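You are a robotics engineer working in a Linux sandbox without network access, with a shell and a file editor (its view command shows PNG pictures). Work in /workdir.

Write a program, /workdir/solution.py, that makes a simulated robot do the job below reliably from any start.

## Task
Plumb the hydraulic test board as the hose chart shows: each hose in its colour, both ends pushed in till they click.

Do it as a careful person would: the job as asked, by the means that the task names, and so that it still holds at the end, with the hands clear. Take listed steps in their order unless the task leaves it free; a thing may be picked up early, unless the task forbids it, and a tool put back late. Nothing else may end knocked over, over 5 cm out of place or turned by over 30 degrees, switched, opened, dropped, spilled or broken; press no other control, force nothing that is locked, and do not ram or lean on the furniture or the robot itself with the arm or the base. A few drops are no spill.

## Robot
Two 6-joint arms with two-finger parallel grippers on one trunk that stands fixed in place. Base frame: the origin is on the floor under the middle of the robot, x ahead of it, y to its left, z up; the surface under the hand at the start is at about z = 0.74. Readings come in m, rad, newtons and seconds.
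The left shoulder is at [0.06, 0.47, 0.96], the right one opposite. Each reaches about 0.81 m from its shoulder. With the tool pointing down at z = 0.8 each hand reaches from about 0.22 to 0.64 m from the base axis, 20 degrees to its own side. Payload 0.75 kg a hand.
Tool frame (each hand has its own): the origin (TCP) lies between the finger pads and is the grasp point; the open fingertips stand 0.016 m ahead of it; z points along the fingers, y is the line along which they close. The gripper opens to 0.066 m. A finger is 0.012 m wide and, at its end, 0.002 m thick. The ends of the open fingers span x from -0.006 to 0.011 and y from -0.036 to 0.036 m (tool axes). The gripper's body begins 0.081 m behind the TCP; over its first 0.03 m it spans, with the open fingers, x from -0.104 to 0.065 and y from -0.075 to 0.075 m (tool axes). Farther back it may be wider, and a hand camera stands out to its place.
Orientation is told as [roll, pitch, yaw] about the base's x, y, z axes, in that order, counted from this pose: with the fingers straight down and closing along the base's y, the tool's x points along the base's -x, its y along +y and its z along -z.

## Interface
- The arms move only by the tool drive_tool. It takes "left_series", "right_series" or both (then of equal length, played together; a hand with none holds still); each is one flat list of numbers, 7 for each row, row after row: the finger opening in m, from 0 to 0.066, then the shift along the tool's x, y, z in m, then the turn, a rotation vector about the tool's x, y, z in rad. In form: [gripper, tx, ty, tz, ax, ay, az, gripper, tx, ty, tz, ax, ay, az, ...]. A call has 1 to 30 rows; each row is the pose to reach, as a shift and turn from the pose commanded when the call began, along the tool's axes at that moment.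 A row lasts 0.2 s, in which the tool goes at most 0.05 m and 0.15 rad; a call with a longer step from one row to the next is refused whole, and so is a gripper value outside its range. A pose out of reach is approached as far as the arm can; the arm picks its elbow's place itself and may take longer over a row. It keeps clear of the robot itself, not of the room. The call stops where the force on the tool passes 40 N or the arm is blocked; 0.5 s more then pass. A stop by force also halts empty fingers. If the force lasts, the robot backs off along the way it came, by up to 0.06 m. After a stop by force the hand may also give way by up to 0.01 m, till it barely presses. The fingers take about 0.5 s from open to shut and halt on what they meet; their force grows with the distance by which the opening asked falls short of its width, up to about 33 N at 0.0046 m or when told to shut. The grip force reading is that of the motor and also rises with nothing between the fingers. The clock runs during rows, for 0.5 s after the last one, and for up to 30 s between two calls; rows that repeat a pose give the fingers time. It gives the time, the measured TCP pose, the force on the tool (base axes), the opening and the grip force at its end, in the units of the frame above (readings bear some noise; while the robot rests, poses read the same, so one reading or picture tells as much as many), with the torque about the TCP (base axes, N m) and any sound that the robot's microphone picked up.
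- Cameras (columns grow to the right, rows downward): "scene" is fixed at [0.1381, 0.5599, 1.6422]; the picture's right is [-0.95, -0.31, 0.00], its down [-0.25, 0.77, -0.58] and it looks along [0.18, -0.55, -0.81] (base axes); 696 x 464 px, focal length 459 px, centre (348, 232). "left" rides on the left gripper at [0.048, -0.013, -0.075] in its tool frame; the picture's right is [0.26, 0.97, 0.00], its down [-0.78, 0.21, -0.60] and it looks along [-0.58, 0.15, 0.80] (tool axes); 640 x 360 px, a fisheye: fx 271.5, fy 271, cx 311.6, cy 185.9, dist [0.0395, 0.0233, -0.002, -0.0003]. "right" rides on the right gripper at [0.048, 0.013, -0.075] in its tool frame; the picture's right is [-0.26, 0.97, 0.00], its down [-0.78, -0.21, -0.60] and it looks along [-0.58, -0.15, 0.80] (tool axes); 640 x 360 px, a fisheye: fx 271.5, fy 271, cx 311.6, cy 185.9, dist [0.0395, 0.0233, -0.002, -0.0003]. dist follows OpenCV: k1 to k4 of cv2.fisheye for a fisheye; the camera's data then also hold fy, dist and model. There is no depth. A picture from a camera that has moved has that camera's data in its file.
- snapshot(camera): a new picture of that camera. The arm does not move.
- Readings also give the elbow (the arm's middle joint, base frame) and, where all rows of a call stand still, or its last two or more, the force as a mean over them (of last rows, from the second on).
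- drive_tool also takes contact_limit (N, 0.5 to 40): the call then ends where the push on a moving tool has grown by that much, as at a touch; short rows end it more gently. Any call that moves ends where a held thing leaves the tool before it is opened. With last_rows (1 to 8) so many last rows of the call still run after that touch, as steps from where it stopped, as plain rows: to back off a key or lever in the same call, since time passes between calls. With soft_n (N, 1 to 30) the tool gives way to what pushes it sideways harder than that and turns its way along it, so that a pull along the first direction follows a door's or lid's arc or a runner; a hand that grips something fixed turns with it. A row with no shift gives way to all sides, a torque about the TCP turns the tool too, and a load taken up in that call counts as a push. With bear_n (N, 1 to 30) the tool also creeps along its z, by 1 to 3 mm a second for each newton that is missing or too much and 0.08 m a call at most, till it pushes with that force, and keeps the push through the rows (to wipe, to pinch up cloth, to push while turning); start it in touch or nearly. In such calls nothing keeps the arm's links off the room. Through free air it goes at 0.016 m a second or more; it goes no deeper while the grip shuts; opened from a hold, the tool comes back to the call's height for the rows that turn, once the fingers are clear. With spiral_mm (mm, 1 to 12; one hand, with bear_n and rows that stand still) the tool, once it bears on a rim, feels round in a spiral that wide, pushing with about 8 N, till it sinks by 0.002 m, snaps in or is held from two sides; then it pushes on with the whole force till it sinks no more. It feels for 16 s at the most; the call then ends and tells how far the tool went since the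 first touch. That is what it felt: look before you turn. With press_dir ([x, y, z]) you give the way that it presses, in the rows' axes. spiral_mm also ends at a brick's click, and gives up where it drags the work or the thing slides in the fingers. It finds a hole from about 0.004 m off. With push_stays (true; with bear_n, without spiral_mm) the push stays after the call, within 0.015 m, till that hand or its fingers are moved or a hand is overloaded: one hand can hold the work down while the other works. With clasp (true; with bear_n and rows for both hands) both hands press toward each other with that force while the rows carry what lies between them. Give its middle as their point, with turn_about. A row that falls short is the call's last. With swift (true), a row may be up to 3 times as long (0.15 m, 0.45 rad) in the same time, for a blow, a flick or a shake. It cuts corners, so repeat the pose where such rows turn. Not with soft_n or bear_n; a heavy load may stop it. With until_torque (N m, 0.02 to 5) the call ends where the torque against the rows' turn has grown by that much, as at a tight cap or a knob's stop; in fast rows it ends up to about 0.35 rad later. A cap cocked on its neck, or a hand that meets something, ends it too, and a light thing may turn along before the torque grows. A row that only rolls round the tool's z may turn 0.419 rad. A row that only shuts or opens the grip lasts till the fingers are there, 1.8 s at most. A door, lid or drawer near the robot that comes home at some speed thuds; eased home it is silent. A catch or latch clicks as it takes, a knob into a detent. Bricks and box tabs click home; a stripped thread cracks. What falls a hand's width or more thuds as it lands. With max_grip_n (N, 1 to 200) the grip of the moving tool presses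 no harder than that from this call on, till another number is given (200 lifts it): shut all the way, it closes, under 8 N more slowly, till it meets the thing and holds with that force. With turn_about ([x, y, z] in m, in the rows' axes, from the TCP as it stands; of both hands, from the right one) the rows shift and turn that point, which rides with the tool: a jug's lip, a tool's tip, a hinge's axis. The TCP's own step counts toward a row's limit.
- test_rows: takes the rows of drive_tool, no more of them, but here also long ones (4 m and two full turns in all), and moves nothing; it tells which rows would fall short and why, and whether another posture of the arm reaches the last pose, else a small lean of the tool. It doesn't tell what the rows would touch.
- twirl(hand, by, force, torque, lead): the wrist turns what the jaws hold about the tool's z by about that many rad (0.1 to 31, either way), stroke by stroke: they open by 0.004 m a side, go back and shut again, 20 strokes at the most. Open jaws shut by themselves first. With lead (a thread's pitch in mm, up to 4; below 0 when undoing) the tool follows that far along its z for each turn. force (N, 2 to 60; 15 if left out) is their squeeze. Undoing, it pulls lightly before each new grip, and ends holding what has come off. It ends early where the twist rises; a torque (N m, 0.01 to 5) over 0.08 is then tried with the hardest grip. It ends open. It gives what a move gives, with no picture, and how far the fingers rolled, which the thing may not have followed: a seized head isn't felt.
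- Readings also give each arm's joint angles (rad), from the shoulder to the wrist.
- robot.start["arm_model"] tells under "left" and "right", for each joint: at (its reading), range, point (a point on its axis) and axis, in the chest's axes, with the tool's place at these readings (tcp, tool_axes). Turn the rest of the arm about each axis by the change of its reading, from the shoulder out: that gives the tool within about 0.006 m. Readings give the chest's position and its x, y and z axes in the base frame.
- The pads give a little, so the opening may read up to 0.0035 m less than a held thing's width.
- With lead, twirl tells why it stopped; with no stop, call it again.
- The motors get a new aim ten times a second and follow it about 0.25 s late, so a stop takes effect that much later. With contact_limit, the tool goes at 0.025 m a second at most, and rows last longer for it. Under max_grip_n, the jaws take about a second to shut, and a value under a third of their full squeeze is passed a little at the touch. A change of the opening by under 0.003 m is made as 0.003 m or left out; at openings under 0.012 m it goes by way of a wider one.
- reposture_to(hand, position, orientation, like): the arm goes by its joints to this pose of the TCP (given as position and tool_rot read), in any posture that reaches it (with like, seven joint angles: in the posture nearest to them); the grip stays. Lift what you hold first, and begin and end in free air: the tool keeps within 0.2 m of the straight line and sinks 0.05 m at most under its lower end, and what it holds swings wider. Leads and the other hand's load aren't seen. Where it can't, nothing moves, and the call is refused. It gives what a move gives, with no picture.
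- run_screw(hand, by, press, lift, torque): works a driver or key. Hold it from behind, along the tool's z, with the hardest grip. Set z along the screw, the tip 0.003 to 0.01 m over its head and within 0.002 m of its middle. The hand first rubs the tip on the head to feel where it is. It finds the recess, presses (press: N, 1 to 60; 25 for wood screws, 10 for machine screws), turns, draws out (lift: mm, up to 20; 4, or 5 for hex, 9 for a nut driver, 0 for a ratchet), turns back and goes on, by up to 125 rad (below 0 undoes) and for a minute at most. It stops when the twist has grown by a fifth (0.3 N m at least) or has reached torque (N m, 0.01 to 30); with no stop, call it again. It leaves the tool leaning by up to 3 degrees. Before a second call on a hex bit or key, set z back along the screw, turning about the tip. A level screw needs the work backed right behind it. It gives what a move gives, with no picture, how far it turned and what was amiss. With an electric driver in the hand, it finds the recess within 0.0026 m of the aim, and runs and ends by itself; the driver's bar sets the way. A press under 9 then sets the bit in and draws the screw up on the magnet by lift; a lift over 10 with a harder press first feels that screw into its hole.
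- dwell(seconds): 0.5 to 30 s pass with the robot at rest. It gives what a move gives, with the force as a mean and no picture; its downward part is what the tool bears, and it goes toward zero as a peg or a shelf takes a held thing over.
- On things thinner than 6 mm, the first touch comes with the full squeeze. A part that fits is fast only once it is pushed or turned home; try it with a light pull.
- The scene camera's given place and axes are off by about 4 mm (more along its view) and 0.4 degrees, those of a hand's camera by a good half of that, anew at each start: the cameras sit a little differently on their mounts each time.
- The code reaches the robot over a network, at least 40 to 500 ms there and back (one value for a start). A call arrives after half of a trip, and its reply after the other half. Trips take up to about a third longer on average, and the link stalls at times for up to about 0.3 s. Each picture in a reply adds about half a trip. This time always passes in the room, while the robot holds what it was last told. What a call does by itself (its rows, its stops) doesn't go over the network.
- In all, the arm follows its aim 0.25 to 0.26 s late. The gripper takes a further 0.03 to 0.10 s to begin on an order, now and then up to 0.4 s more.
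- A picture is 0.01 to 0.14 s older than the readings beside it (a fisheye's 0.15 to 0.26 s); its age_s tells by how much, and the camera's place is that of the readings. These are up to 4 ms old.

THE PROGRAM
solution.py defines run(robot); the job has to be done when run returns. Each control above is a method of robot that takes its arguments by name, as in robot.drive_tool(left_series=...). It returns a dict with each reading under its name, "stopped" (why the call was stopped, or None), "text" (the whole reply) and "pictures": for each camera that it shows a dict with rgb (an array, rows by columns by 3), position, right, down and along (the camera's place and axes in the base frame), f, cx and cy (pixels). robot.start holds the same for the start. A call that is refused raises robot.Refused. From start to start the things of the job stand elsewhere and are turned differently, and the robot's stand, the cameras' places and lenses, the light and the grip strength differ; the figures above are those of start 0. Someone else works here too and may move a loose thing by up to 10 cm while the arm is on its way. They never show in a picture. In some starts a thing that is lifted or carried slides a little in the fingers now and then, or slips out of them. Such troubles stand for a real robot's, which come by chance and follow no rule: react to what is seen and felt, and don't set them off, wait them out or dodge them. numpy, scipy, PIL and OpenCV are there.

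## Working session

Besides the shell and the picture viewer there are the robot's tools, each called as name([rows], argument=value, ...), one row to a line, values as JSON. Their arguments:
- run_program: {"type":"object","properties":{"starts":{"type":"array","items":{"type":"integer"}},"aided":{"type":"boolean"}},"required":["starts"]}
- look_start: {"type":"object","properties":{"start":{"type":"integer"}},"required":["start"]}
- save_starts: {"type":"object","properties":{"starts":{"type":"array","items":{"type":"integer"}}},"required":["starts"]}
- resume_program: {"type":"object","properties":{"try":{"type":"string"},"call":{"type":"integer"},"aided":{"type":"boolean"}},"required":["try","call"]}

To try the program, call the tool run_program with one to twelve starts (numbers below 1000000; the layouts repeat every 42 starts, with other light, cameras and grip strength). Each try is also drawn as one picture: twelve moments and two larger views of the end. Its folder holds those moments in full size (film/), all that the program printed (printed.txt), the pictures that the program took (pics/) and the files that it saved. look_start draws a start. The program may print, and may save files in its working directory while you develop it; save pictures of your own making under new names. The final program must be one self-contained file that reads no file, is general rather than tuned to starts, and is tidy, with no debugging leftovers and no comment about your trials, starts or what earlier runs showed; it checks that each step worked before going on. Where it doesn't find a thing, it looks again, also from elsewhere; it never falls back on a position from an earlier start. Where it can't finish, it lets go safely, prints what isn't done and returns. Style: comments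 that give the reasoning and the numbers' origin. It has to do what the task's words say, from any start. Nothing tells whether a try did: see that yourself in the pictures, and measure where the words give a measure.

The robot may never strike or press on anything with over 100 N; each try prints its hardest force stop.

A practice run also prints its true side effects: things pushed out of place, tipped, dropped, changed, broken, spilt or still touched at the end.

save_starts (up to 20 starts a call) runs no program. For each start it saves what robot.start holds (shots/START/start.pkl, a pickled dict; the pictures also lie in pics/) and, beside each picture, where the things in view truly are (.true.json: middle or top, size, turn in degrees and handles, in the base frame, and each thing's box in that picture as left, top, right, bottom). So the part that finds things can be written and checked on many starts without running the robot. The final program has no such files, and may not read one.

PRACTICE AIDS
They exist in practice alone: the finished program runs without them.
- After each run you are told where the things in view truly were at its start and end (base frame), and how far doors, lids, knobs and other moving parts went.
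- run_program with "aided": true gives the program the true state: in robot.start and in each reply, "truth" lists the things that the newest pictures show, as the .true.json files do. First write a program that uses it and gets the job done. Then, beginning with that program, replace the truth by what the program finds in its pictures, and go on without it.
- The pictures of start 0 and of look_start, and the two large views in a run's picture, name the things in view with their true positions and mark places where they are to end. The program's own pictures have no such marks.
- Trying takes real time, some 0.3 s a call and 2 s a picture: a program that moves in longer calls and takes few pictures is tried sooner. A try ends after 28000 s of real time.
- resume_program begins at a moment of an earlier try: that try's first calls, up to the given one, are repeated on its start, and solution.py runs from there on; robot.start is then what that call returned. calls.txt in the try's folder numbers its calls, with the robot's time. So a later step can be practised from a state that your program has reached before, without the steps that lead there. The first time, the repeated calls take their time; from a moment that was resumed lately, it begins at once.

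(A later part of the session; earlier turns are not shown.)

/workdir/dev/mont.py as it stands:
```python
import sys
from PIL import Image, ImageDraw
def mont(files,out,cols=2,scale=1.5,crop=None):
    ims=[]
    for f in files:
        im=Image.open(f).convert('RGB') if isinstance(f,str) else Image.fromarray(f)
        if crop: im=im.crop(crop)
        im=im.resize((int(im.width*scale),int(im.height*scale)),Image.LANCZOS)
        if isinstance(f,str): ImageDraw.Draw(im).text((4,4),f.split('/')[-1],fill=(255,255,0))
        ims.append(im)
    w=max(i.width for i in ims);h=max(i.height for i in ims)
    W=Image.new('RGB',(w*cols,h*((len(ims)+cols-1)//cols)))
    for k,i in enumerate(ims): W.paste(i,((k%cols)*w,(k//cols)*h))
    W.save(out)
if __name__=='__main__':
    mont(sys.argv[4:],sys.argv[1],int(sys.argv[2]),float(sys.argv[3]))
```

View /workdir/v/m227.png

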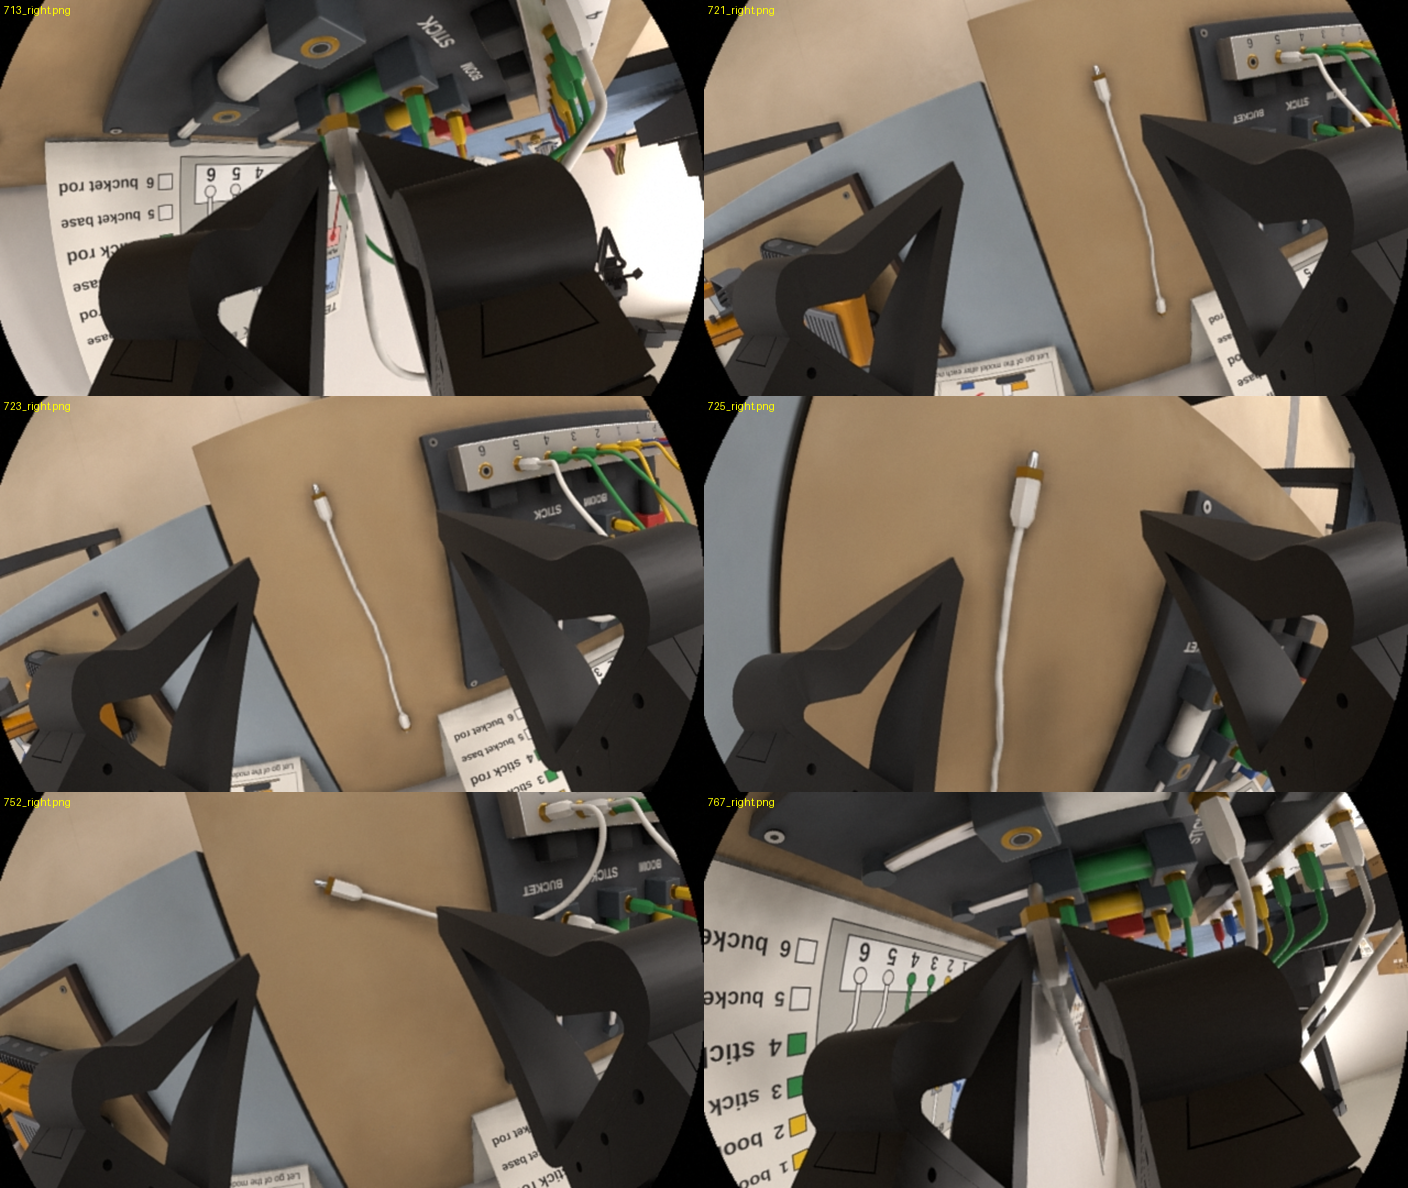

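```bash
cd /workdir; cat runs/053_start220/printed.txt | tail -12; sed -n 925,965p runs/053_start220/calls.txt | cut -c1-260; grep -n "^class View" -A110 solution.py
```

```text
A blue plug has clicked into port T.
A blue plug has clicked into port tank.
A red plug has clicked into port P.
A red plug has clicked into port pump.
A green plug has clicked into port 3.
A green plug has clicked into port stick base.
A green plug has clicked into port 4.
A green plug has clicked into port stick rod.
A white plug has clicked into port 5.
A white plug has clicked into port bucket base.
A white plug has clicked into port 6.
Not done: the white hose from 6 to bucket rod.
925 1932.0 s snapshot
926 1937.5 s drive_tool
927 1937.6 s snapshot
928 1942.2 s drive_tool
929 1942.3 s snapshot
930 1949.9 s drive_tool
931 1951.1 s reposture_to
932 1955.3 s drive_tool
933 1958.2 s drive_tool
934 1959.2 s drive_tool
935 1960.4 s drive_tool
936 1961.7 s drive_tool
937 1962.9 s drive_tool
938 1964.0 s drive_tool
939 1967.6 s drive_tool
940 1968.8 s reposture_to
941 1974.8 s drive_tool
942 1976.3 s drive_tool
943 1979.4 s drive_tool
944 1981.1 s drive_tool
945 1982.1 s drive_tool
946 1983.3 s drive_tool
947 1986.2 s drive_tool
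948 1986.4 s snapshot
949 1988.7 s drive_tool
950 1988.8 s snapshot
951 1993.1 s drive_tool
952 1993.2 s snapshot
953 1999.4 s drive_tool
954 1999.5 s snapshot
955 2004.2 s drive_tool
956 2005.4 s reposture_to
957 2009.0 s drive_tool
958 2009.2 s snapshot
959 2013.4 s drive_tool
960 2014.5 s reposture_to
961 2018.9 s drive_tool
962 2023.1 s drive_tool
963 2023.3 s snapshot
964 2025.6 s drive_tool
965 2025.7 s snapshot
201:class View:
202-    """One hand-camera picture and the place it was taken from."""
203-
204-    def __init__(self, picture):
205-        self.rgb = np.asarray(picture["rgb"])
206-        self.position = np.array(picture["position"], float)
207-        u, _, vt = np.linalg.svd(np.array([picture["right"], picture["down"], picture["along"]], float).T)
208-        self.axes = u @ vt
209-        self.focal = np.array([picture["f"], picture.get("fy", picture["f"])], float)
210-        self.centre = np.array([picture["cx"], picture["cy"]], float)
211-        self.lens = [float(k) for k in picture["dist"]]
212-        self.free = np.ones(self.rgb.shape[:2], np.float32)     # 0 where something hides the view
213-        self.gains = np.ones(3)
214-        self.maps = {}
215-
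216-    def placed(self, position, axes):
217-        other = copy.copy(self)
218-        other.position, other.axes = position, axes
219-        return other
220-
221-    def stretch(self, angle):
222-        a, k = angle * angle, self.lens
223-        return 1 + a * (k[0] + a * (k[1] + a * (k[2] + a * k[3])))
224-
225-    def project(self, points):
226-        q = ((points - self.position) @ self.axes).astype(np.result_type(points, np.float32))
227-        r = np.hypot(q[..., 0], q[..., 1]) + 1e-9
228-        angle = np.arctan2(r, q[..., 2])
229-        return self.centre + self.focal * q[..., :2] * (angle * self.stretch(angle) / r)[..., None]
230-
231-    def rays(self, pixels):
232-        xy = (np.asarray(pixels, float) - self.centre) / self.focal
233-        angle = bent = norm(xy) + 1e-9
234-        for _ in range(8):
235-            angle = bent / self.stretch(angle)
236-        return np.concatenate([xy * (np.sin(angle) / bent)[..., None], np.cos(angle)[..., None]], -1) @ self.axes.T
237-
238-    def on_level(self, pixels, z):
239-        rays = self.rays(pixels)
240-        return self.position + rays * ((z - self.position[2]) / np.minimum(rays[..., 2], -1e-3))[..., None]
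241-
242-    def read(self, image, pixels):
243-        """Bilinear samples of an image at pixels of any shape; zero outside it."""
244-        flat = pixels.reshape(-1, 2).astype(np.float32)
245-        padded = np.zeros((-(-len(flat) // 512) * 512, 2), np.float32)
246-        padded[:len(flat)] = flat
247-        values = cv2.remap(image, padded.reshape(-1, 512, 2), None, cv2.INTER_LINEAR)
248-        return values.reshape(len(padded), -1)[:len(flat)].reshape(pixels.shape[:-1] + image.shape[2:])
249-
250-    def sees(self, points):
251-        return self.read(self.free, self.project(points))
252-
253-    def hide(self, points):
254-        cv2.fillConvexPoly(self.free, cv2.convexHull(np.round(self.project(points)).astype(np.int32)), 0)
255-
256-    def hide_fingers(self, opening, tcp, axes):
257-        h, w = self.free.shape
258-        # The lens draws a circle of about 315 px radius; the corners outside it are black.
259-        self.free = (np.hypot(*np.meshgrid(np.arange(w) - w / 2, np.arange(h) - h / 2)) < 312).astype(np.float32)
260-        for side in (-1, 1):
261-            for piece in finger_pieces(opening, side):
262-                a, b = piece[:, None, None], piece[None, :, None]
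263-                self.hide(tcp + (a + (b - a) * np.linspace(0, 1, 5)[:, None]).reshape(-1, 3) @ axes.T)
264-
265-    def balanced(self):
266-        """The picture without its colour cast; what the camera has clipped to white stays white."""
267-        if "rgb" not in self.maps:
268-            rgb = np.minimum(self.rgb * np.float32(self.gains / self.gains.min() / 255), 1)
269-            self.maps["rgb"] = cv2.GaussianBlur(rgb.astype(np.float32), (0, 0), 0.6)
270-        return self.maps["rgb"]
271-
272-    def lab(self):
273-        if "lab" not in self.maps:
274-            self.maps["lab"] = cv2.cvtColor(self.balanced(), cv2.COLOR_RGB2Lab)
275-        return self.maps["lab"]
276-
277-    def colour(self, name):
278-        """How well each pixel fits a material, 0 to 1.  Hue and saturation carry the decision,
279-        since the faces of one plug differ by a factor of three in brightness."""
280-        if name not in self.maps:
281-            hue, sat, value = cv2.split(cv2.cvtColor(self.balanced() + 0.02, cv2.COLOR_RGB2HSV))
282-
283-            def near(middle, full, none):
284-                return ramp(np.abs((hue - middle + 180) % 360 - 180), none, full)
285-
286-            lit = ramp(value, 0.08, 0.16)
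287-            # Yellow in a bright picture, and brass that mirrors a lamp, clip in red and then in
288-            # green; that makes them pale and takes their hue to 60 degrees.
289-            glare = near(58, 8, 16) * ramp(value, 0.85, 0.97)
290-            self.maps[name] = {
291-                "red": lambda: near(0, 12, 24) * ramp(sat, 0.25, 0.45) * lit,
292-                "blue": lambda: near(224, 18, 35) * ramp(sat, 0.28, 0.48) * lit,
293-                "green": lambda: near(132, 25, 50) * ramp(sat, 0.22, 0.4) * lit,
294-                "yellow": lambda: np.maximum(near(48, 8, 16) * ramp(sat, 0.42, 0.62) * lit, glare * ramp(sat, 0.25, 0.45)),
295-                "white": lambda: ramp(sat, 0.27, 0.15) * ramp(value, 0.25, 0.45),
296-                "brass": lambda: np.maximum(near(46, 16, 28) * ramp(sat, 0.35, 0.58) * lit, glare * ramp(sat, 0.04, 0.14)),
297-                "steel": lambda: ramp(sat, 0.38, 0.2),
298-            }[name]().astype(np.float32)
299-        return self.maps[name]
300-
301-
302-def finger_pieces(opening, side):
303-    """Convex pieces of one finger in the tool frame, from sections (z, x from, x to, thickness)."""
304-    rings = [np.array([(x, side * (opening / 2 + y), z) for x in (x0, x1) for y in (0, thick)])
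305-             for z, x0, x1, thick in FINGER_SECTIONS]
306-    return [np.r_[a, b] for a, b in zip(rings, rings[1:])]
307-
308-
309-FINGER_SECTIONS = [(0.0155, -0.002, 0.009, 0.002), (-0.03, -0.0095, 0.02, 0.019),
310-                   (-0.04, -0.011, 0.022, 0.036), (-0.075, -0.016, 0.024, 0.042)]
311-
```

```bash
cd /workdir; grep -n "def close_look" -A48 solution.py; grep -n "def outline_fit" -B22 -A36 solution.py; grep -n "    def look" -A16 solution.py; cat runs/053_start220/pics/946_right.json
```

```text
1250:    def close_look(self, colour, plug, like):
1251-        """Two near pictures from either side of the plug, and its pose from both."""
1252-        along = level(plug.axis)
1253-        sight = unit(DOWN + 0.15 * along)
1254-        views = [self.view(plug.middle, turn(side * 0.33 * along) @ sight, 0.14, like) for side in (-1, 1)]
1255-        views = [v for v in views if v]
1256-        if not views:
1257-            return None, []
1258-        near = refine_plug(views, colour, plug, 0.004, 0.15, self.ill_placed, rounds=16)
1259-        if near.score < GOOD_SCORE:
1260-            near = max([near, *self.plugs_in(views, colour, lambda p: norm(p - plug.middle) < 0.04)],
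1261-                       key=lambda p: p.score)
1262-        # A white plug on the pale manifold scores as little as 0.54, but there it has just been laid.
1263-        expected = plug.score == 1 and norm(near.middle - plug.middle) < 0.02
1264-        return (near if near.score > FAIR_SCORE - 0.07 * expected else None), views
1265-
1266-    def crowded(self, views, plug, opening):
1267-        """Whether another hose runs alongside where the fingers would sweep it up with the plug."""
1268-        if plug.at(FIRM_BACK)[2] > TABLE_Z + 0.012 or self.room.ground(plug.middle) > TABLE_Z:
1269-            return False
1270-        back, aside = np.meshgrid(np.linspace(0.016, 0.034, 7), np.linspace(0.0082, opening / 2 + 0.0015, 5))
1271-        across = np.cross(UP, level(plug.axis))
1272-        for side in (-across, across):
1273-            points = (plug.at(back[..., None]) + aside[..., None] * side) * [1, 1, 0] + (TABLE_Z + 0.003) * UP
1274-            view = max(views, key=lambda v: (v.position - plug.middle) @ side)
1275-            if self.hose_shows(view, points).any(0).mean() > 0.5:
1276-                return True
1277-        return False
1278-
1279-    # -------------------------------------------------------------- picking
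1280-
1281-    def grasp_for(self, plug, firm_grips, views=()):
1282-        """The best grasp as (posture, opening, whether it serves for plugging, its values), or None.
1283-        One of the `firm_grips` comes first, if any are given."""
1284-        firm, grips = bool(firm_grips), np.array(firm_grips or LOOSE_GRIPS)
1285-        which, *values, cost = options(
1286-            list(enumerate(grips[:, 2])), both_ways((0, 0), (15, 0.3), (30, 0.6), (45, 1.2), (60, 1.8)),
1287-            [(0, 0)] if firm else [(0, 0), (1, 0.1)], [(0.004, 0), (0.002, 0.2), (0, 0.4)])
1288-        values = [*grips[which.astype(int), :2].T, *values]
1289-        # The fingertips may just touch what the plug lies on, even if it seems to lie a little low.
1290-        body = plug.at(FIRM_BACK)
1291-        low = min(0, body[2] - self.room.ground(body) - LYING_Z) - 0.001
1292-        ways = [(opening, low) for opening in (STRADDLE, NARROW) if not (views and self.crowded(views, plug, opening))]
1293-        if not firm:
1294-            # Fingertips that stay 3 mm up pass over a hose, and still get the plug's widest line.
1295-            ways += [(STRADDLE, low + 0.004), (STRADDLE, low)]
1296-        for opening, room in ways:
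1297-            index, posture = self.room.best(self.arm, *grasp_poses(plug, *values), cost,
1298-                                            opening=opening, finger_room=room)
424-
425-
426-def outline_table():
427-    """Rows: distance from the tip, radius, is it a hexagon, angle round the axis from the line of
428-    sight, the edge's normal (to the side, toward the tip), material inside, weight, rim or not."""
429-    rows = []
430-    for s in (-1, 1):
431-        side = s * np.pi / 2
432-        rows += [(b, BODY_R, 1, side, s, 0, BODY, 1, 0) for b in (0.0165, 0.02, 0.0235, 0.027, 0.0297)]
433-        rows += [(b, r, 0, side, 0.87 * s, -0.5, BODY, 1, 0) for b, r in ((0.0325, 0.0051), (0.0348, 0.0038))]
434-        rows += [(0.0395, HOSE_R + 0.0002, 0, side, s, 0, BODY, 0.7, 0)]
435-        rows += [(b, COLLAR_R, 1, side, s, 0, BRASS, 1, 0) for b in (0.0105, 0.0125)]
436-        rows += [(b, NIPPLE_R, 0, side, s, 0, STEEL, 1, 0) for b in (0.0035, 0.006)]
437-        rows += [(COLLAR_END, 0.0064, 0, s * a * DEG, 0, -1, BRASS, 1, 0) for a in (12, 38)]
438-        rows += [(NIPPLE_END, 0.0066, 0, s * a * DEG, 0, 1, BRASS, 1, 1) for a in (36, 54)]
439-    rows += [(0.0, 0.0, 0, 0, 0, 1, STEEL, 2, 0)]
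440-    return np.array(rows, np.float32).T
441-
442-
443-OUTLINE = outline_table()
444-
445-
446:def outline_fit(view, colour, tips, axes, rolls, blur):
447-    """Per hypothesis: the weighted sum of good pairs, and of pairs that can be seen at all."""
448-    back, radius, hexagon, angle, aside, ahead, material, weight, rim = OUTLINE
449-    sight = view.position - (tips - PLUG_LENGTH / 2 * axes)
450-    distance = norm(sight)
451-    sight = sight / distance[:, None]
452-    facing = dot(sight, axes)
453-    toward = unit(sight - facing[:, None] * axes)
454-    across = np.cross(axes, toward)
455-    # A hexagon looks between 0.87 and 1 times as wide as it is from corner to corner.
456-    level = unit(np.cross(axes, [0.02, 0.01, 1.0]))
457-    phase = np.arctan2(dot(np.cross(level, across), axes), dot(level, across)) - rolls
458-    width = np.cos((phase + np.pi / 6) % (np.pi / 3) - np.pi / 6)
459-    r = radius * (1 + hexagon * (width[:, None] - 1))
460-    # Seen from ahead, the collar's outline is the far rim of its face.
461-    near = r * np.cos(angle) * np.where((rim > 0) & (facing[:, None] > 0), -1, 1)
462-    gap = np.maximum(blur, 1.3 * distance / view.focal[0])[:, None] * np.where(material == STEEL, 0.8, 1)
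463-    gap = np.minimum(gap, np.where(material == BODY, 0.004, 0.0025))
464-    lengthwise = unit(axes - facing[:, None] * sight)
465-
466-    def mix(*terms):
467-        return sum(k[..., None].astype(np.float32) * v[:, None].astype(np.float32) for k, v in terms)
468-
469-    edge = tips[:, None].astype(np.float32) + mix((-back, axes), (near, toward), (r * np.sin(angle), across))
470-    normal = mix((gap * aside, across), (gap * ahead, lengthwise))
471-    inside, outside = view.project(edge - normal), view.project(edge + normal)
472-    key = ("stack", colour)
473-    if key not in view.maps:
474-        view.maps[key] = np.dstack([view.colour(colour), view.colour("brass"), view.colour("steel"), view.free])
475-    a, b = view.read(view.maps[key], inside), view.read(view.maps[key], outside)
476-    pick = np.arange(len(back)), material.astype(int)
477-    step = view.read(view.lab(), inside) - view.read(view.lab(), outside)
478-    contrast = np.sqrt(dot(step, step))
479-    right, also = a[:, pick[0], pick[1]], b[:, pick[0], pick[1]]
480-    good = right * (0.7 * contrast / (contrast + 14) + 0.3 * (1 - also)) / 0.8
481-    seen = weight * a[..., 3] * ramp(np.abs(facing), 0.97, 0.85)[:, None]
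482-    return (good * seen).sum(1), seen.sum(1)
704:    def look(self):
705-        reply = self.robot.snapshot(camera=self.side)
706-        self.listen(reply)
707-        return self.view_of(reply["pictures"][self.side])
708-
709-    # -------------------------------------------------------------- moving
710-
711-    def line(self, start, goal, count):
712-        """Postures that carry the TCP straight from `start` to `goal` while the wrist's joints
713-        turn evenly, which also leads smoothly past the stretched wrist."""
714-        share = np.linspace(0, 1, count + 1)[1:, None]
715-        path = start + share * (goal - start)
716-        a, b = chain(self.shoulder, np.array([start, goal]))[2]
717-        for _ in range(4):
718-            tcp = chain(self.shoulder, path)[2]
719-            jac = np.stack([(chain(self.shoulder, path + 1e-5 * e)[2] - tcp) / 1e-5 for e in np.eye(6)[:3]], -1)
720-            step = np.linalg.solve(np.swapaxes(jac, 1, 2) @ jac + 1e-4 * np.eye(3),
{"position": [0.3338, -0.2157, 0.8707], "right": [-0.7932, -0.6025, 0.0884], "down": [-0.5867, 0.795, 0.1543], "along": [-0.1632, 0.0704, -0.9841], "f": 271.5, "cx": 311.6, "cy": 185.9, "fy": 271.0, "dist": [0.0395, 0.0233, -0.002, -0.0003], "model": "fisheye", "age_s": 0.201}
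```

```bash
cd /workdir; ls runs/053_start220/pics/*right.png | sed 's/.*\///' | sort -n | tr '\n' ' ' | tail -c 1500; echo; cat dev/replay_final.py | head -80; grep -n "def view_of" -A25 solution.py; grep -n "def ill_placed" -A22 solution.py
```

```text
1202_right.png 1204_right.png 1206_right.png 1208_right.png 1210_right.png 1212_right.png 1214_right.png 1216_right.png 1218_right.png 1220_right.png 1222_right.png 1224_right.png 1232_right.png 1234_right.png 1237_right.png 1239_right.png 1242_right.png 1244_right.png 1248_right.png 1253_right.png 1255_right.png 1257_right.png 1259_right.png 1263_right.png 1268_right.png 1270_right.png 1272_right.png 1274_right.png 1276_right.png 1280_right.png 1284_right.png 1286_right.png 1288_right.png 1290_right.png 1292_right.png 1296_right.png 1300_right.png 1302_right.png 1304_right.png 1307_right.png 1309_right.png 1311_right.png 1313_right.png 1315_right.png 1317_right.png 1319_right.png 1321_right.png 1323_right.png 1325_right.png 1327_right.png 1329_right.png 1331_right.png 1333_right.png 1335_right.png 1337_right.png 1339_right.png 1341_right.png 1343_right.png 1345_right.png 1347_right.png 1351_right.png 1356_right.png 1358_right.png 1360_right.png 1362_right.png 1366_right.png 1372_right.png 1374_right.png 1376_right.png 1378_right.png 1380_right.png 1384_right.png 1388_right.png 1390_right.png 1392_right.png 1394_right.png 1396_right.png 1400_right.png 1404_right.png 1406_right.png 1408_right.png 1410_right.png 1412_right.png 1414_right.png 1416_right.png 1418_right.png 1420_right.png 1422_right.png 1424_right.png 1426_right.png 1428_right.png 1430_right.png 1432_right.png 1434_right.png 1436_right.png 1438_right.png 1440_right.png 1442_right.png 1451_right.png 1453_right.png 
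import sys, glob, pickle, time, numpy as np
from PIL import Image
d=glob.glob('/workdir/runs/%s'%sys.argv[1])[0]; L=pickle.load(open(d+'/log.pkl','rb')); by={}
for f in sorted(glob.glob(d+'/pics/*.png')):
    im=np.array(Image.open(f).convert('RGB')); by[int(im.astype(np.int64).sum())]=im
for n,kw,rep in L:
    if isinstance(rep,dict):
        rep.pop('truth',None)
        for p in rep['pictures'].values(): p['rgb']=by[p['rgb']]
class Div(BaseException): pass
class R:
    class Refused(Exception): pass
    start=L[0][2]; k=0; worst=0
    def __getattr__(s,name):
        def call(**kw):
            R.k+=1; n,k0,rep=L[R.k]
            if n!=name or set(k0)!=set(kw): raise Div((R.k,n,name))
            for a in kw:
                if isinstance(kw[a],list):
                    if len(kw[a])!=len(k0[a]): raise Div((R.k,'len'))
                    R.worst=max(R.worst,np.abs(np.subtract(kw[a],k0[a])).max())
            if isinstance(rep,str): raise R.Refused(rep)
            return rep
        return call
g={}; exec(open('/workdir/solution.py').read(),g); t=time.time()
try: g['run'](R())
except Div as e: print('diverged',e)
print(sys.argv[1],R.k,len(L)-1,'worst',R.worst,'%.0fs'%(time.time()-t))
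689:    def view_of(self, picture):
690-        view = View(picture)
691-        # The arm creeps a little after a move; the camera's place is fresher than the reading.
692-        axes = view.axes @ self.mount[1].T
693-        self.read = self.angles(view.position - axes @ self.mount[0], axes, self.read)
694-        view.arm, view.angles, view.opening, view.gains = self, self.read, self.width, self.gains
695-        return self.replace(view)
696-
697-    def replace(self, view):
698-        """Put a view where the present calibration says it was taken."""
699-        view.position, view.axes = self.camera(view.angles, self.errors)
700-        view.tool = chain(self.shoulder, view.angles + self.errors[:6])[2:]
701-        view.hide_fingers(view.opening, *view.tool)
702-        return view
703-
704-    def look(self):
705-        reply = self.robot.snapshot(camera=self.side)
706-        self.listen(reply)
707-        return self.view_of(reply["pictures"][self.side])
708-
709-    # -------------------------------------------------------------- moving
710-
711-    def line(self, start, goal, count):
712-        """Postures that carry the TCP straight from `start` to `goal` while the wrist's joints
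713-        turn evenly, which also leads smoothly past the stretched wrist."""
714-        share = np.linspace(0, 1, count + 1)[1:, None]
1226:    def ill_placed(self, tips, axes):
1227-        """Penalty for plugs that would reach into the board or the table, and less for floating ones."""
1228-        points = np.stack([tips, tips - NIPPLE_END * axes, tips - BODY_END * axes])
1229-        gap = (points[..., 2] - self.room.ground(points) - [[0.001], [0.004], [0.004]]).min(0)
1230-        return 0.3 * ramp(gap, 0, -0.01) + 0.1 * ramp(gap, 0.008, 0.04)
1231-
1232-    def lying(self, tips, axes):
1233-        """Penalty for plugs that don't lie flat on the table."""
1234-        return ((tips[:, 2] - TABLE_Z - LYING_Z) / 0.025) ** 2 + (axes[:, 2] / 0.6) ** 2
1235-
1236-    def loose(self, points):
1237-        """Which points are over the table and apart from every plug that is home."""
1238-        seated = np.reshape([self.board.port(name) for name in self.room.seated], (-1, 3))
1239-        x, y, _ = self.board.from_base(points).T
1240-        return (np.abs(y) < 0.53) & (x > -0.15) & (x < 0.4) & ((clearance(points, seated) > 0.014) | (points[:, 2] < 0.77))
1241-
1242-    def plugs_in(self, views, colour, allowed=None, flat=False):
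1243-        def passes(points):
1244-            return self.loose(points) & (allowed(points) if allowed else True)
1245-
1246-        levels, dips = ([0.746], [0]) if flat else ([0.746, 0.758, 0.772, 0.786, 0.8], [0, 0.45, 0.9])
1247-        plugs = find_plugs(views, colour, levels, dips, passes, self.lying if flat else self.ill_placed)
1248-        return [p for p in plugs if passes(p.middle[None])[0]]
```

```bash
cd /workdir; ls runs/053_start220/pics/*right.png | sed 's/.*\///;s/_right.png//' | sort -n | awk '$1>840 && $1<1110' | tr '\n' ' '; echo; awk '$1>840 && $1<1110 && $4=="snapshot"{printf "%s ",$1}' runs/053_start220/calls.txt; echo; wc -l runs/053_start220/calls.txt; head -5 runs/053_start220/calls.txt; sed -n 560,690p solution.py
```

```text
845 847 849 851 853 855 866 874 884 886 888 892 903 913 916 919 922 924 932 934 936 938 940 946 950 952 954 959 963 965 967 969 971 973 976 979 981 983 985 987 989 991 993 995 1014 1017 1019 1021 1025 1030 1032 1034 1036 1040 1045 1047 1049 1051 1053 1057 1061 1063 1066 1068 1070 1074 1078 1080 1082 1084 1086 1088 1090 1092 1094 1096 1098 1100 1102 1104 1106 1108 
849 852 855 858 860 868 870 872 874 876 881 885 887 889 894 898 900 902 904 906 908 910 913 915 917 919 921 923 925 927 929 948 950 952 954 958 963 965 967 969 973 978 980 982 984 986 990 994 996 998 1000 1002 1006 1010 1012 1014 1016 1018 1020 1022 1024 1026 1028 1030 1032 1034 1036 1038 1040 1042 1044 1046 1048 1050 1052 1054 1056 1058 1060 1064 1069 1071 1073 1075 1079 1084 1086 1088 1090 1092 1096 1100 1102 1104 1106 1108 
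1380 runs/053_start220/calls.txt
1 2.4 s reposture_to
2 4.2 s reposture_to
3 8.7 s drive_tool
4 8.8 s snapshot
5 13.3 s drive_tool

    def apart(a, b):
        aside = max(norm(np.cross(a.middle - b.middle, unit(a.middle - view.position))) for view in views)
        return aside > (0.011 if a.axis @ b.axis > 0 else 0.02)

    best = []
    for plug in sorted(found, key=lambda p: penalty(p.tip[None], p.axis[None])[0] - p.score):
        if all(apart(plug, other) for other in best):
            best.append(plug)
    return best[:most]


def follow_hose(view, colour, plug, length):
    """The point that far along the hose behind a plug, as if it lay on the table, and how well the
    way there shows: near 1 for a line of the colour, 0.4 where it is hidden.  A beam search in
    steps of 6 mm; bends cost, so it goes straight on where two hoses cross."""
    def fit(points):
        return view.read(view.colour(colour), view.project(points))

    step, turns = 0.006, np.arange(-4, 5) * 10 * DEG
    middles, points = view.on_level(view.project(np.array([[plug.middle], [plug.at(PLUG_LENGTH)]])), TABLE_Z + LYING_Z)
    directions, values = azimuth(points - middles), np.zeros(1)
    for _ in range(round(length / step)):
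        directions = directions[:, None] + turns
        points, aside = points[:, None] + step * heading(directions), step * heading(directions + np.pi / 2)
        line = fit(points) - 0.7 * np.maximum(fit(points + aside), fit(points - aside))
        values = values[:, None] + 0.4 + view.sees(points) * (line - 0.4) - 2.5 * turns ** 2
        best = np.unravel_index(np.argsort(-values, None)[:200], values.shape)
        points, directions, values = points[best], directions[best], values[best]
    return points[0], values[0] * step / length


# ------------------------------------------------------------------ arms
# The readings come from the motors.  The true joint angles differ from them by a constant, and
# the camera and the shoulder sit a little off their places; all is fitted from pictures of the ports.
# Outside this class, all poses and joint angles are true ones.

# A joint comes to rest short of its aim by its friction, and the loaded ones sag (rad).
FRICTION = np.array([1.3, 14.3, 8.2, 4.5, 4.7, 4.3]) / 1000
SAG = np.array([0, 18, 5.5, 0, 0, 0]) / 1000
STIFFNESS = np.array([130, 260, 260, 110, 130, 50])         # N m / rad
OPEN = 0.066
SETTLE = 3      # rows of rest before a picture, which is up to 0.26 s older than its readings


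def numbers(values):
    return [float(v) for v in np.ravel(values)]


class Arm:
    def __init__(self, robot, side):
        self.robot, self.side = robot, side
        self.outward = 1 if side == "left" else -1
        self.signs = np.array([-1, 1, 1, -1, 1, -1]) if side == "left" else np.ones(6)
        self.nominal = np.array([0.06, 0.47 * self.outward, 0.96])      # the shoulder, as the robot has it
        # Out of the other arm's way, over its own side of the table.
        self.home = inverse(self.nominal, np.array([0.33, 0.42 * self.outward, 0.98]), TOOL_DOWN)[0]
        self.gains = np.ones(3)             # the camera's white balance
        self.errors = np.zeros(15)          # joint offsets, the camera's shift and turn, the shoulder's shift
        self.sag, self.friction, self.way = SAG.copy(), FRICTION.copy(), np.zeros(6)
        self.sounds = []                    # what the microphone has picked up
        self.note(robot.start)
        self.command, self.opening = self.read - self.sag, min(self.width, OPEN)
        camera = View(robot.start["pictures"][side])
        _, _, tcp, axes = chain(self.nominal, self.read)
        self.mount = (camera.position - tcp) @ axes, axes.T @ camera.axes

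    def note(self, reply):
        axes = Rotation.from_euler("xyz", reply[f"{self.side}_tool_rot"]).as_matrix() @ TOOL_DOWN
        rough = np.delete(reply[f"{self.side}_joint angles"], 2) * self.signs
        self.read = self.angles(reply[f"{self.side}_position"], axes, rough)
        self.width = reply[f"{self.side}_gripper_width"]
        self.listen(reply)

    def listen(self, reply):
        self.sounds += [word for word in ("snap", "pop") if word in str(reply.get("heard"))]

    def call(self, control, **arguments):
        """The robot's reply to a move, or None if it refused."""
        try:
            reply = getattr(self.robot, control)(**arguments)
        except self.robot.Refused:
            return None
        self.note(reply)
        if reply["stopped"]:
            self.command = self.read.copy()     # after a stop the robot aims at where it is
        return reply

    def angles(self, position, axes, rough):
        """Read joint angles (noise 2 mrad), sharpened by the read pose (0.1 mm, 0.5 mrad)."""
        q, weight = rough, np.repeat([1e4, 2e3], 3)
        for _ in range(3):
            _, _, tcp, now = chain(self.nominal, q)
            miss = np.r_[weight * np.r_[position - tcp, turn_vector(axes @ now.T)], 200 * (rough - q)]
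            q = q + np.linalg.lstsq(np.r_[weight[:, None] * jacobian(self.nominal, q), 200 * np.eye(6)],
                                    miss, rcond=None)[0]
        return q

    @property
    def shoulder(self):
        return self.nominal + self.errors[12:]

    @property
    def q(self):
        return self.read + self.errors[:6]

    @property
    def pose(self):
        return chain(self.shoulder, self.q)[2:]

    def posture(self, position, axes):
        return nearest_posture(self.shoulder, position, axes, self.q)

    def raised(self, q, height):
        """A posture with the TCP lifted to this height, and drawn in as far as that takes."""
        _, _, tcp, axes = chain(self.shoulder, q)
        for pull in (0, 0.03, 0.06, 0.1, 0.15):
            lifted = tcp + max(height - tcp[2], 0) * UP + pull * unit((self.shoulder - tcp) * [1, 1, 0])
            posture = nearest_posture(self.shoulder, lifted, axes, q)
            if np.all(spare_range(posture) > 0.05) and np.abs(posture - q).max() < 1.2:
                return posture
        return q

    # -------------------------------------------------------------- seeing

    def camera(self, read, errors):
        _, _, tcp, axes = chain(self.nominal + errors[12:], read + errors[:6])
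        return tcp + axes @ (self.mount[0] + errors[6:9]), axes @ turn(errors[9:12]) @ self.mount[1]

    def view_of(self, picture):
        view = View(picture)
```

```bash
cd /workdir; P=runs/053_start220/pics; python3 dev/mont.py v/m220c.png 3 0.8 $P/938_right.png $P/940_right.png $P/946_right.png $P/952_right.png $P/954_right.png $P/959_right.png $P/1019_right.png $P/1021_right.png $P/1025_right.png $P/1051_right.png $P/1053_right.png $P/1057_right.png; sed -n 868,896p runs/053_start220/calls.txt; for n in 938 940 946 952 954 959 1019 1021 1025 1051 1053 1057; do echo -n "$n "; cut -c1-150 $P/${n}_right.json; echo; done; grep -n "def travel" -A62 solution.py; grep -n "    def move" -A62 solution.py
```

```text
868 1763.9 s snapshot
869 1767.3 s drive_tool
870 1767.5 s snapshot
871 1771.6 s drive_tool
872 1771.8 s snapshot
873 1779.2 s drive_tool
874 1779.4 s snapshot
875 1784.8 s drive_tool
876 1785.0 s snapshot
877 1791.1 s drive_tool
878 1792.3 s reposture_to
879 1796.8 s drive_tool
880 1801.2 s drive_tool
881 1801.3 s snapshot
882 1806.9 s drive_tool
883 1808.0 s reposture_to
884 1814.2 s drive_tool
885 1814.4 s snapshot
886 1821.6 s drive_tool
887 1821.8 s snapshot
888 1827.3 s drive_tool
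889 1827.4 s snapshot
890 1833.4 s drive_tool
891 1834.7 s reposture_to
892 1839.1 s drive_tool
893 1843.3 s drive_tool
894 1843.4 s snapshot
895 1849.0 s drive_tool
896 1850.2 s reposture_to
938 {"position": [0.3273, -0.1833, 0.8918], "right": [-0.2038, -0.8509, 0.4844], "down": [-0.9129, 0.3438, 0.22], "along": [-0.3536, -0.3973, -0.8468], "f

940 {"position": [0.263, -0.2541, 0.8876], "right": [-0.9344, 0.1471, -0.3243], "down": [-0.0107, 0.8987, 0.4384], "along": [0.3559, 0.4132, -0.8382], "f"

946 {"position": [0.3338, -0.2157, 0.8707], "right": [-0.7932, -0.6025, 0.0884], "down": [-0.5867, 0.795, 0.1543], "along": [-0.1632, 0.0704, -0.9841], "f

952 {"position": [0.3262, -0.1836, 0.8926], "right": [-0.201, -0.8533, 0.4812], "down": [-0.914, 0.34, 0.2212], "along": [-0.3524, -0.3953, -0.8483], "f":

954 {"position": [0.2632, -0.2549, 0.887], "right": [-0.9356, 0.15, -0.3196], "down": [-0.0051, 0.8993, 0.4373], "along": [0.353, 0.4108, -0.8406], "f": 2

959 {"position": [0.3356, -0.2171, 0.8703], "right": [-0.7886, -0.6089, 0.0863], "down": [-0.591, 0.7892, 0.1671], "along": [-0.1698, 0.0807, -0.9821], "f

1019 {"position": [0.236, -0.198, 0.8748], "right": [-0.7731, 0.6292, -0.0792], "down": [0.4494, 0.6317, 0.6316], "along": [0.4475, 0.4527, -0.7712], "f": 

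1021 {"position": [0.3214, -0.1687, 0.8782], "right": [-0.1218, -0.9739, 0.1916], "down": [-0.7899, 0.212, 0.5754], "along": [-0.601, -0.0813, -0.7952], "f

1025 {"position": [0.2727, -0.1814, 0.8547], "right": [0.9802, 0.1612, -0.1148], "down": [0.1703, -0.9826, 0.0741], "along": [-0.1009, -0.0922, -0.9906], "

1051 {"position": [0.4751, -0.0771, 0.8699], "right": [0.8947, -0.0537, 0.4434], "down": [-0.3297, -0.7494, 0.5743], "along": [0.3014, -0.66, -0.6882], "f"

1053 {"position": [0.4941, -0.1506, 0.8616], "right": [0.7902, -0.6052, -0.0968], "down": [-0.5836, -0.7912, 0.183], "along": [-0.1873, -0.0881, -0.9784], 

1057 {"position": [0.4944, -0.107, 0.8689], "right": [0.2856, -0.9532, -0.0993], "down": [-0.9583, -0.283, -0.0397], "along": [0.0097, 0.1065, -0.9943], "f

1037:    def travel(self, arm, goal, load=None, heights=(0, 1.1), **how):
1038-        """Go to a posture.  If the hand meets something, it rises and tries once more, slowly."""
1039-        if not np.isfinite(goal).all():
1040-            return False
1041-        opening = max(arm.width, how.get("opening", 0))
1042-        self.draw_out(arm, goal, opening, load)
1043-        for _ in range(2):
1044-            if arm.move(*self.way(arm, goal, opening, load, heights), **how):
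1045-                return True
1046-            self.draw_out(arm, goal, opening, load)
1047-            arm.move(arm.raised(arm.q, arm.pose[0][2] + 0.03), pace=0.01)
1048-            how["pace"] = 0.015
1049-        return False
1050-
1051-
1052-# ------------------------------------------------------------------ one hand's skills
1053-# A plug lies level and goes in upright.  Pinched with the fingers at 52 degrees to it, the hand
1054-# clears the table at the pick by its one camera, and the board at the port by the other.
1055-
1056-FIRM_ANGLE, FIRM_BACK = 52 * DEG, 0.0235    # the grip for plugging: angle, distance from the tip
1057-# At a port near the board's edge the hand may lie flatter, so it may stand steeper at the pick; a
1058-# grip farther back raises it at the port, to the same end.  Rows: angle, distance from the tip, cost.
1059-FIRM_GRIPS = [(FIRM_ANGLE, FIRM_BACK, 0), (57 * DEG, FIRM_BACK, 1), (63 * DEG, FIRM_BACK, 2),
1060-              (60 * DEG, 0.0265, 2.5), (70 * DEG, FIRM_BACK, 3)]
1061-# Any other grip only serves to move a plug, and may take it by the hose just behind it.
1062-LOOSE_GRIPS = [(angle * DEG, back, cost + more)
1063-               for angle, cost in ((52, 0), (70, 0), (90, 0), (110, 0.1), (128, 0.3), (35, 0.5))
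1064-               for back, more in ((FIRM_BACK, 0), (0.03, 0.4), (0.042, 1.5), (0.055, 2.5))]
1065-PINCH = np.array([0.0, 0, 0.0137])          # where a plug's axis crosses the pads, tool frame
1066-STRADDLE, NARROW = 0.024, 0.017             # openings that leave 6 and 2.5 mm on each side of a plug
1067-BACK_OFF = 0.03                             # takes the open fingers well off a plug
1068-WINDOW = np.array([0.024, 0, 0.016])        # the camera sees freely past this point by the fingertips
1069-# A plug scores 0.6 to 0.85.  Other things reach 0.6 in one far picture, but only 0.5 in two near ones.
1070-GOOD_SCORE, FAIR_SCORE = 0.65, 0.52
1071-COLOURS = sorted({colour for colour, _, _ in CHART})
1072-PALE = ("white", "blue")                    # colours that don't stand out on the next tables
1073-AIRBORNE = 0.04                             # a hanging end this high clears other hoses and the manifold
1074-TETHERED = (0, 0.92)                        # heights for a plug whose other end is in a port
1075-SUNK = 0.0013                               # taps on a rim agree to 0.7 mm; the bore takes 2 mm and more
1076-# Where to try for the bore, along and across the fingers (mm).  Its funnel is good for 2 mm, and
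1077-# the plug's place in the fingers is least sure along the camera's line of sight.
1078-SEARCH = [(0, 0), (2.3, 0), (-2.3, 0), (0, -2.3), (0, 2.3), (4.6, 0), (-4.6, 0),
1079-          (2.6, 2.4), (-2.6, -2.4), (2.6, -2.4), (-2.6, 2.4), (6.9, 0), (-6.9, 0)]
1080-
1081-
1082-def frames(z, x):
1083-    """Right-handed axes with this z, and x as near the given one as can be."""
1084-    z, x = np.broadcast_arrays(unit(z), np.asarray(x, float))
1085-    x = unit(x - dot(x, z)[..., None] * z)
1086-    return np.stack([x, np.cross(z, x), z], -1)
1087-
1088-
1089-def dipping(direction, dip):
1090-    return np.cos(dip)[..., None] * heading(direction) + np.sin(dip)[..., None] * DOWN
1091-
1092-
1093-def level(v):
1094-    return unit(v * np.array([1, 1, 0]) + [1e-9, 0, 0])
1095-
1096-
1097-def grasp_poses(plug, angle, back, roll, flip, deeper):
1098-    """Tool poses that pinch a plug `back` from its tip.  `angle` lies between fingers and plug,
1099-    `roll` tips the hand sideways from overhead, and `flip` puts the camera on the hose's side."""
373:    def moved(x):
374-        return view.placed(view.position + x[:3], turn(x[3:]) @ view.axes)
375-
376-    def residuals(x):
377-        return np.r_[(moved(x).project(points) - pixels).ravel(), x[:3] / 0.1, x[3:] / 0.3]
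378-
379-    return moved(robust_fit(residuals, np.zeros(6), rounds=6, scale=3))
380-
381-
382-def recognise_ports(view, ports):
383-    """Tell which ring is which port while the camera's turn is still up to 10 degrees off.
384-    Any two rings taken for two ports fix a similarity; the one that explains most rings wins."""
385-    rings = find_rings(view, ports.mean(0))
386-    seen, model = rings[:, 0] + 1j * rings[:, 1], ports[:, 0] + 1j * ports[:, 1]
387-    guesses = []
388-    for a, b in itertools.combinations(range(min(len(seen), 14)), 2):
389-        factor = (seen[a] - seen[b]) / (model[:, None] - model + 1e-9)
390-        for i, j in zip(*np.nonzero((np.abs(np.log(np.abs(factor))) < 0.3) & (np.abs(np.angle(factor)) < 0.5))):
391-            miss = np.abs((seen[a] + factor[i, j] * (model - model[i]))[:, None] - seen)
392-            guesses.append((np.exp(-(miss.min(1) / 0.008) ** 2).sum(), miss.argmin(1), miss.min(1) < 0.012))
393-    best = np.zeros(0, int), np.zeros((0, 2))
394-    for _, ring_of, matched in sorted(guesses, key=lambda g: -g[0])[:5]:
395-        indices, pixels, fitted = np.nonzero(matched)[0], view.project(rings[ring_of[matched]]), view
396-        for reach in (0.008, 0.003):
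397-            if len(indices) >= 4:
398-                fitted = resect(fitted, ports[indices], pixels)
399-                indices, pixels = measure_rings(fitted, ports, reach)
400-        # The manifold's ports alone are evenly spaced and could be miscounted by one.
401-        if len(indices) > len(best[0]) and (indices >= 8).sum() >= 2:
402-            best = indices, pixels
403-    return best
404-
405-
406-# ------------------------------------------------------------------ plugs
407-# A plug is found by laying its outline over the pictures.  The outline is a set of point pairs,
408-# one just inside and one just outside an edge; a pair counts where the inside has the right
409-# material and the outside differs from it.
410-
411-class Plug:
412-    def __init__(self, tip, axis, score=0.0, roll=0.0):
413-        self.tip, self.axis, self.score, self.roll = np.array(tip, float), unit(axis), score, roll
414-
415-    def at(self, back):
416-        return self.tip - back * self.axis
417-
418-    @property
419-    def middle(self):
420-        return self.at(PLUG_LENGTH / 2)
421-
422-
423-BODY, BRASS, STEEL = range(3)
424-
425-
426-def outline_table():
427-    """Rows: distance from the tip, radius, is it a hexagon, angle round the axis from the line of
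428-    sight, the edge's normal (to the side, toward the tip), material inside, weight, rim or not."""
429-    rows = []
430-    for s in (-1, 1):
431-        side = s * np.pi / 2
432-        rows += [(b, BODY_R, 1, side, s, 0, BODY, 1, 0) for b in (0.0165, 0.02, 0.0235, 0.027, 0.0297)]
433-        rows += [(b, r, 0, side, 0.87 * s, -0.5, BODY, 1, 0) for b, r in ((0.0325, 0.0051), (0.0348, 0.0038))]
434-        rows += [(0.0395, HOSE_R + 0.0002, 0, side, s, 0, BODY, 0.7, 0)]
435-        rows += [(b, COLLAR_R, 1, side, s, 0, BRASS, 1, 0) for b in (0.0105, 0.0125)]
--
797:    def move(self, *postures, pace=0.035, opening=None, rest=1, learn=True):
798-        """Go through postures and stand still for `rest` rows.  Tells whether the arm got there."""
799-        if not np.isfinite(postures).all():
800-            return False
801-        if opening is not None:
802-            self.opening = float(np.clip(opening, 0, OPEN))
803-        start, path = self.q, self.route(postures, pace)
804-        aims = self.aims(path)
805-        done = self.send(np.r_[aims, np.tile(aims[-1], (rest, 1))])
806-        miss = self.q - path[-1]
807-        if done and learn and np.abs(miss).max() < 0.025:
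808-            clear = np.abs(path[-1] - path[max(0, len(path) - 6)] if len(path) > 5 else path[-1] - start) > 0.01
809-            self.sag += 0.3 * miss * clear
810-            self.friction = np.clip(self.friction - 0.15 * miss * clear * self.way, 0.3 * FRICTION, 2 * FRICTION)
811-        return done
812-
813-    def relax(self):
814-        """Aim at where the arm is, so that it neither presses nor pulls beyond its friction."""
815-        self.way = np.zeros(6)
816-        return self.send(self.aims([self.q] * 2))
817-
818-    def grip(self, opening):
819-        self.opening = float(np.clip(opening, 0, OPEN))
820-        # Fingers that scrub on the table can trip the force stop; that also takes the load off.
821-        if not self.relax():
822-            self.relax()
823-
824-
825-# ------------------------------------------------------------------ calibration
826-
827-# What is known beforehand: the arm's and the wrist's joint offsets (rad), the camera's shift (m)
828-# and turn (rad), the shoulder's shift (m).
829-ERROR_SPREAD = np.repeat([0.025, 0.07, 0.003, 0.005, 0.003], 3)
830-
831-
832-class Calibration:
833-    """Fits both arms' errors and the board's place to all port rings seen so far."""
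834-
835-    def __init__(self, arms, board):
836-        self.arms, self.board, self.sightings = arms, board, []
837-
838-    def count(self, arm):
839-        return sum(view.arm is arm for view, _, _ in self.sightings)
840-
841-    def add(self, view):
842-        ports = self.board.to_base(PORT_POINTS)
843-        if self.count(view.arm) < 3:
844-            indices, pixels = recognise_ports(view, ports)
845-        else:
846-            indices, pixels = measure_rings(view, ports, 0.009)
847-            if len(indices) >= 4:
848-                indices, pixels = measure_rings(resect(view, ports[indices], pixels), ports, 0.002)
849-        if len(indices) < 4:
850-            return False
851-        kept = copy.copy(view)
852-        kept.rgb = kept.free = kept.maps = None
853-        self.sightings.append((kept, indices, pixels))
854-        self.fit()
855-        view.arm.replace(view)
856-        return True
857-
858-    def misses(self, x):
859-        ports = self.board.to_base(PORT_POINTS, x[-3:])
```

View /workdir/v/m220c.png

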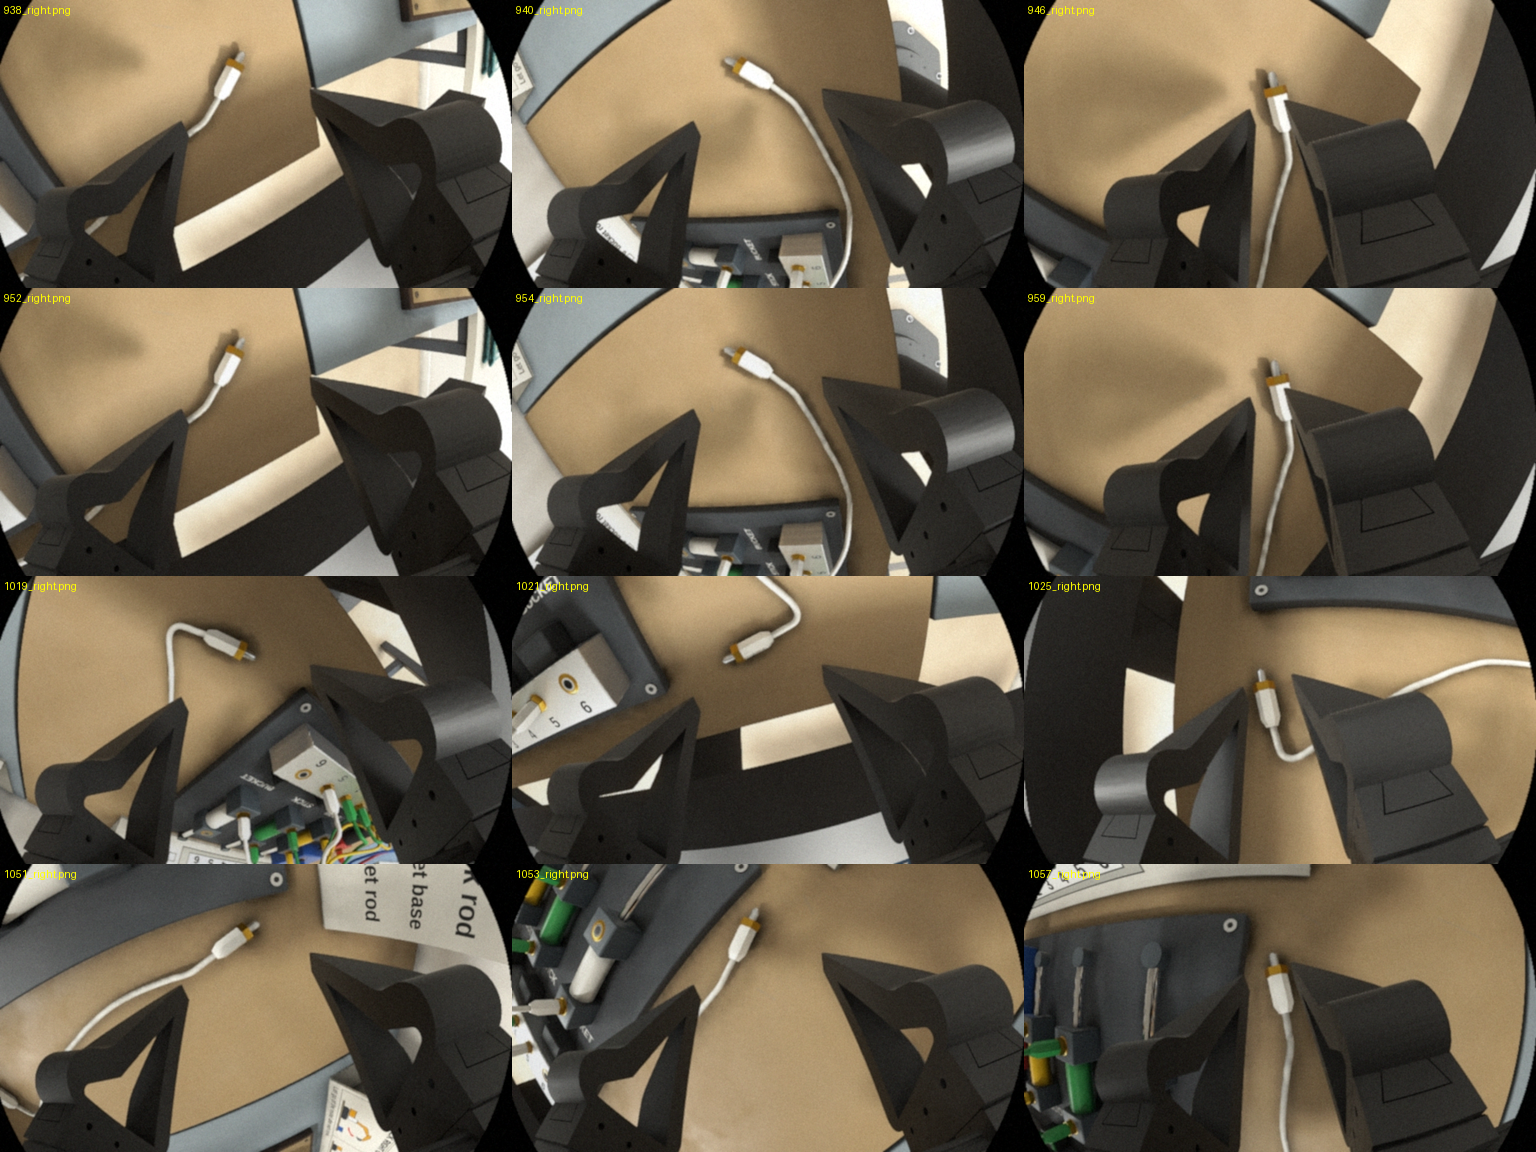

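save_starts(starts=[220])

```text
shots/220: start.pkl, pics/000_scene.true.json, pics/000_right.true.json, pics/000_left.true.json
```

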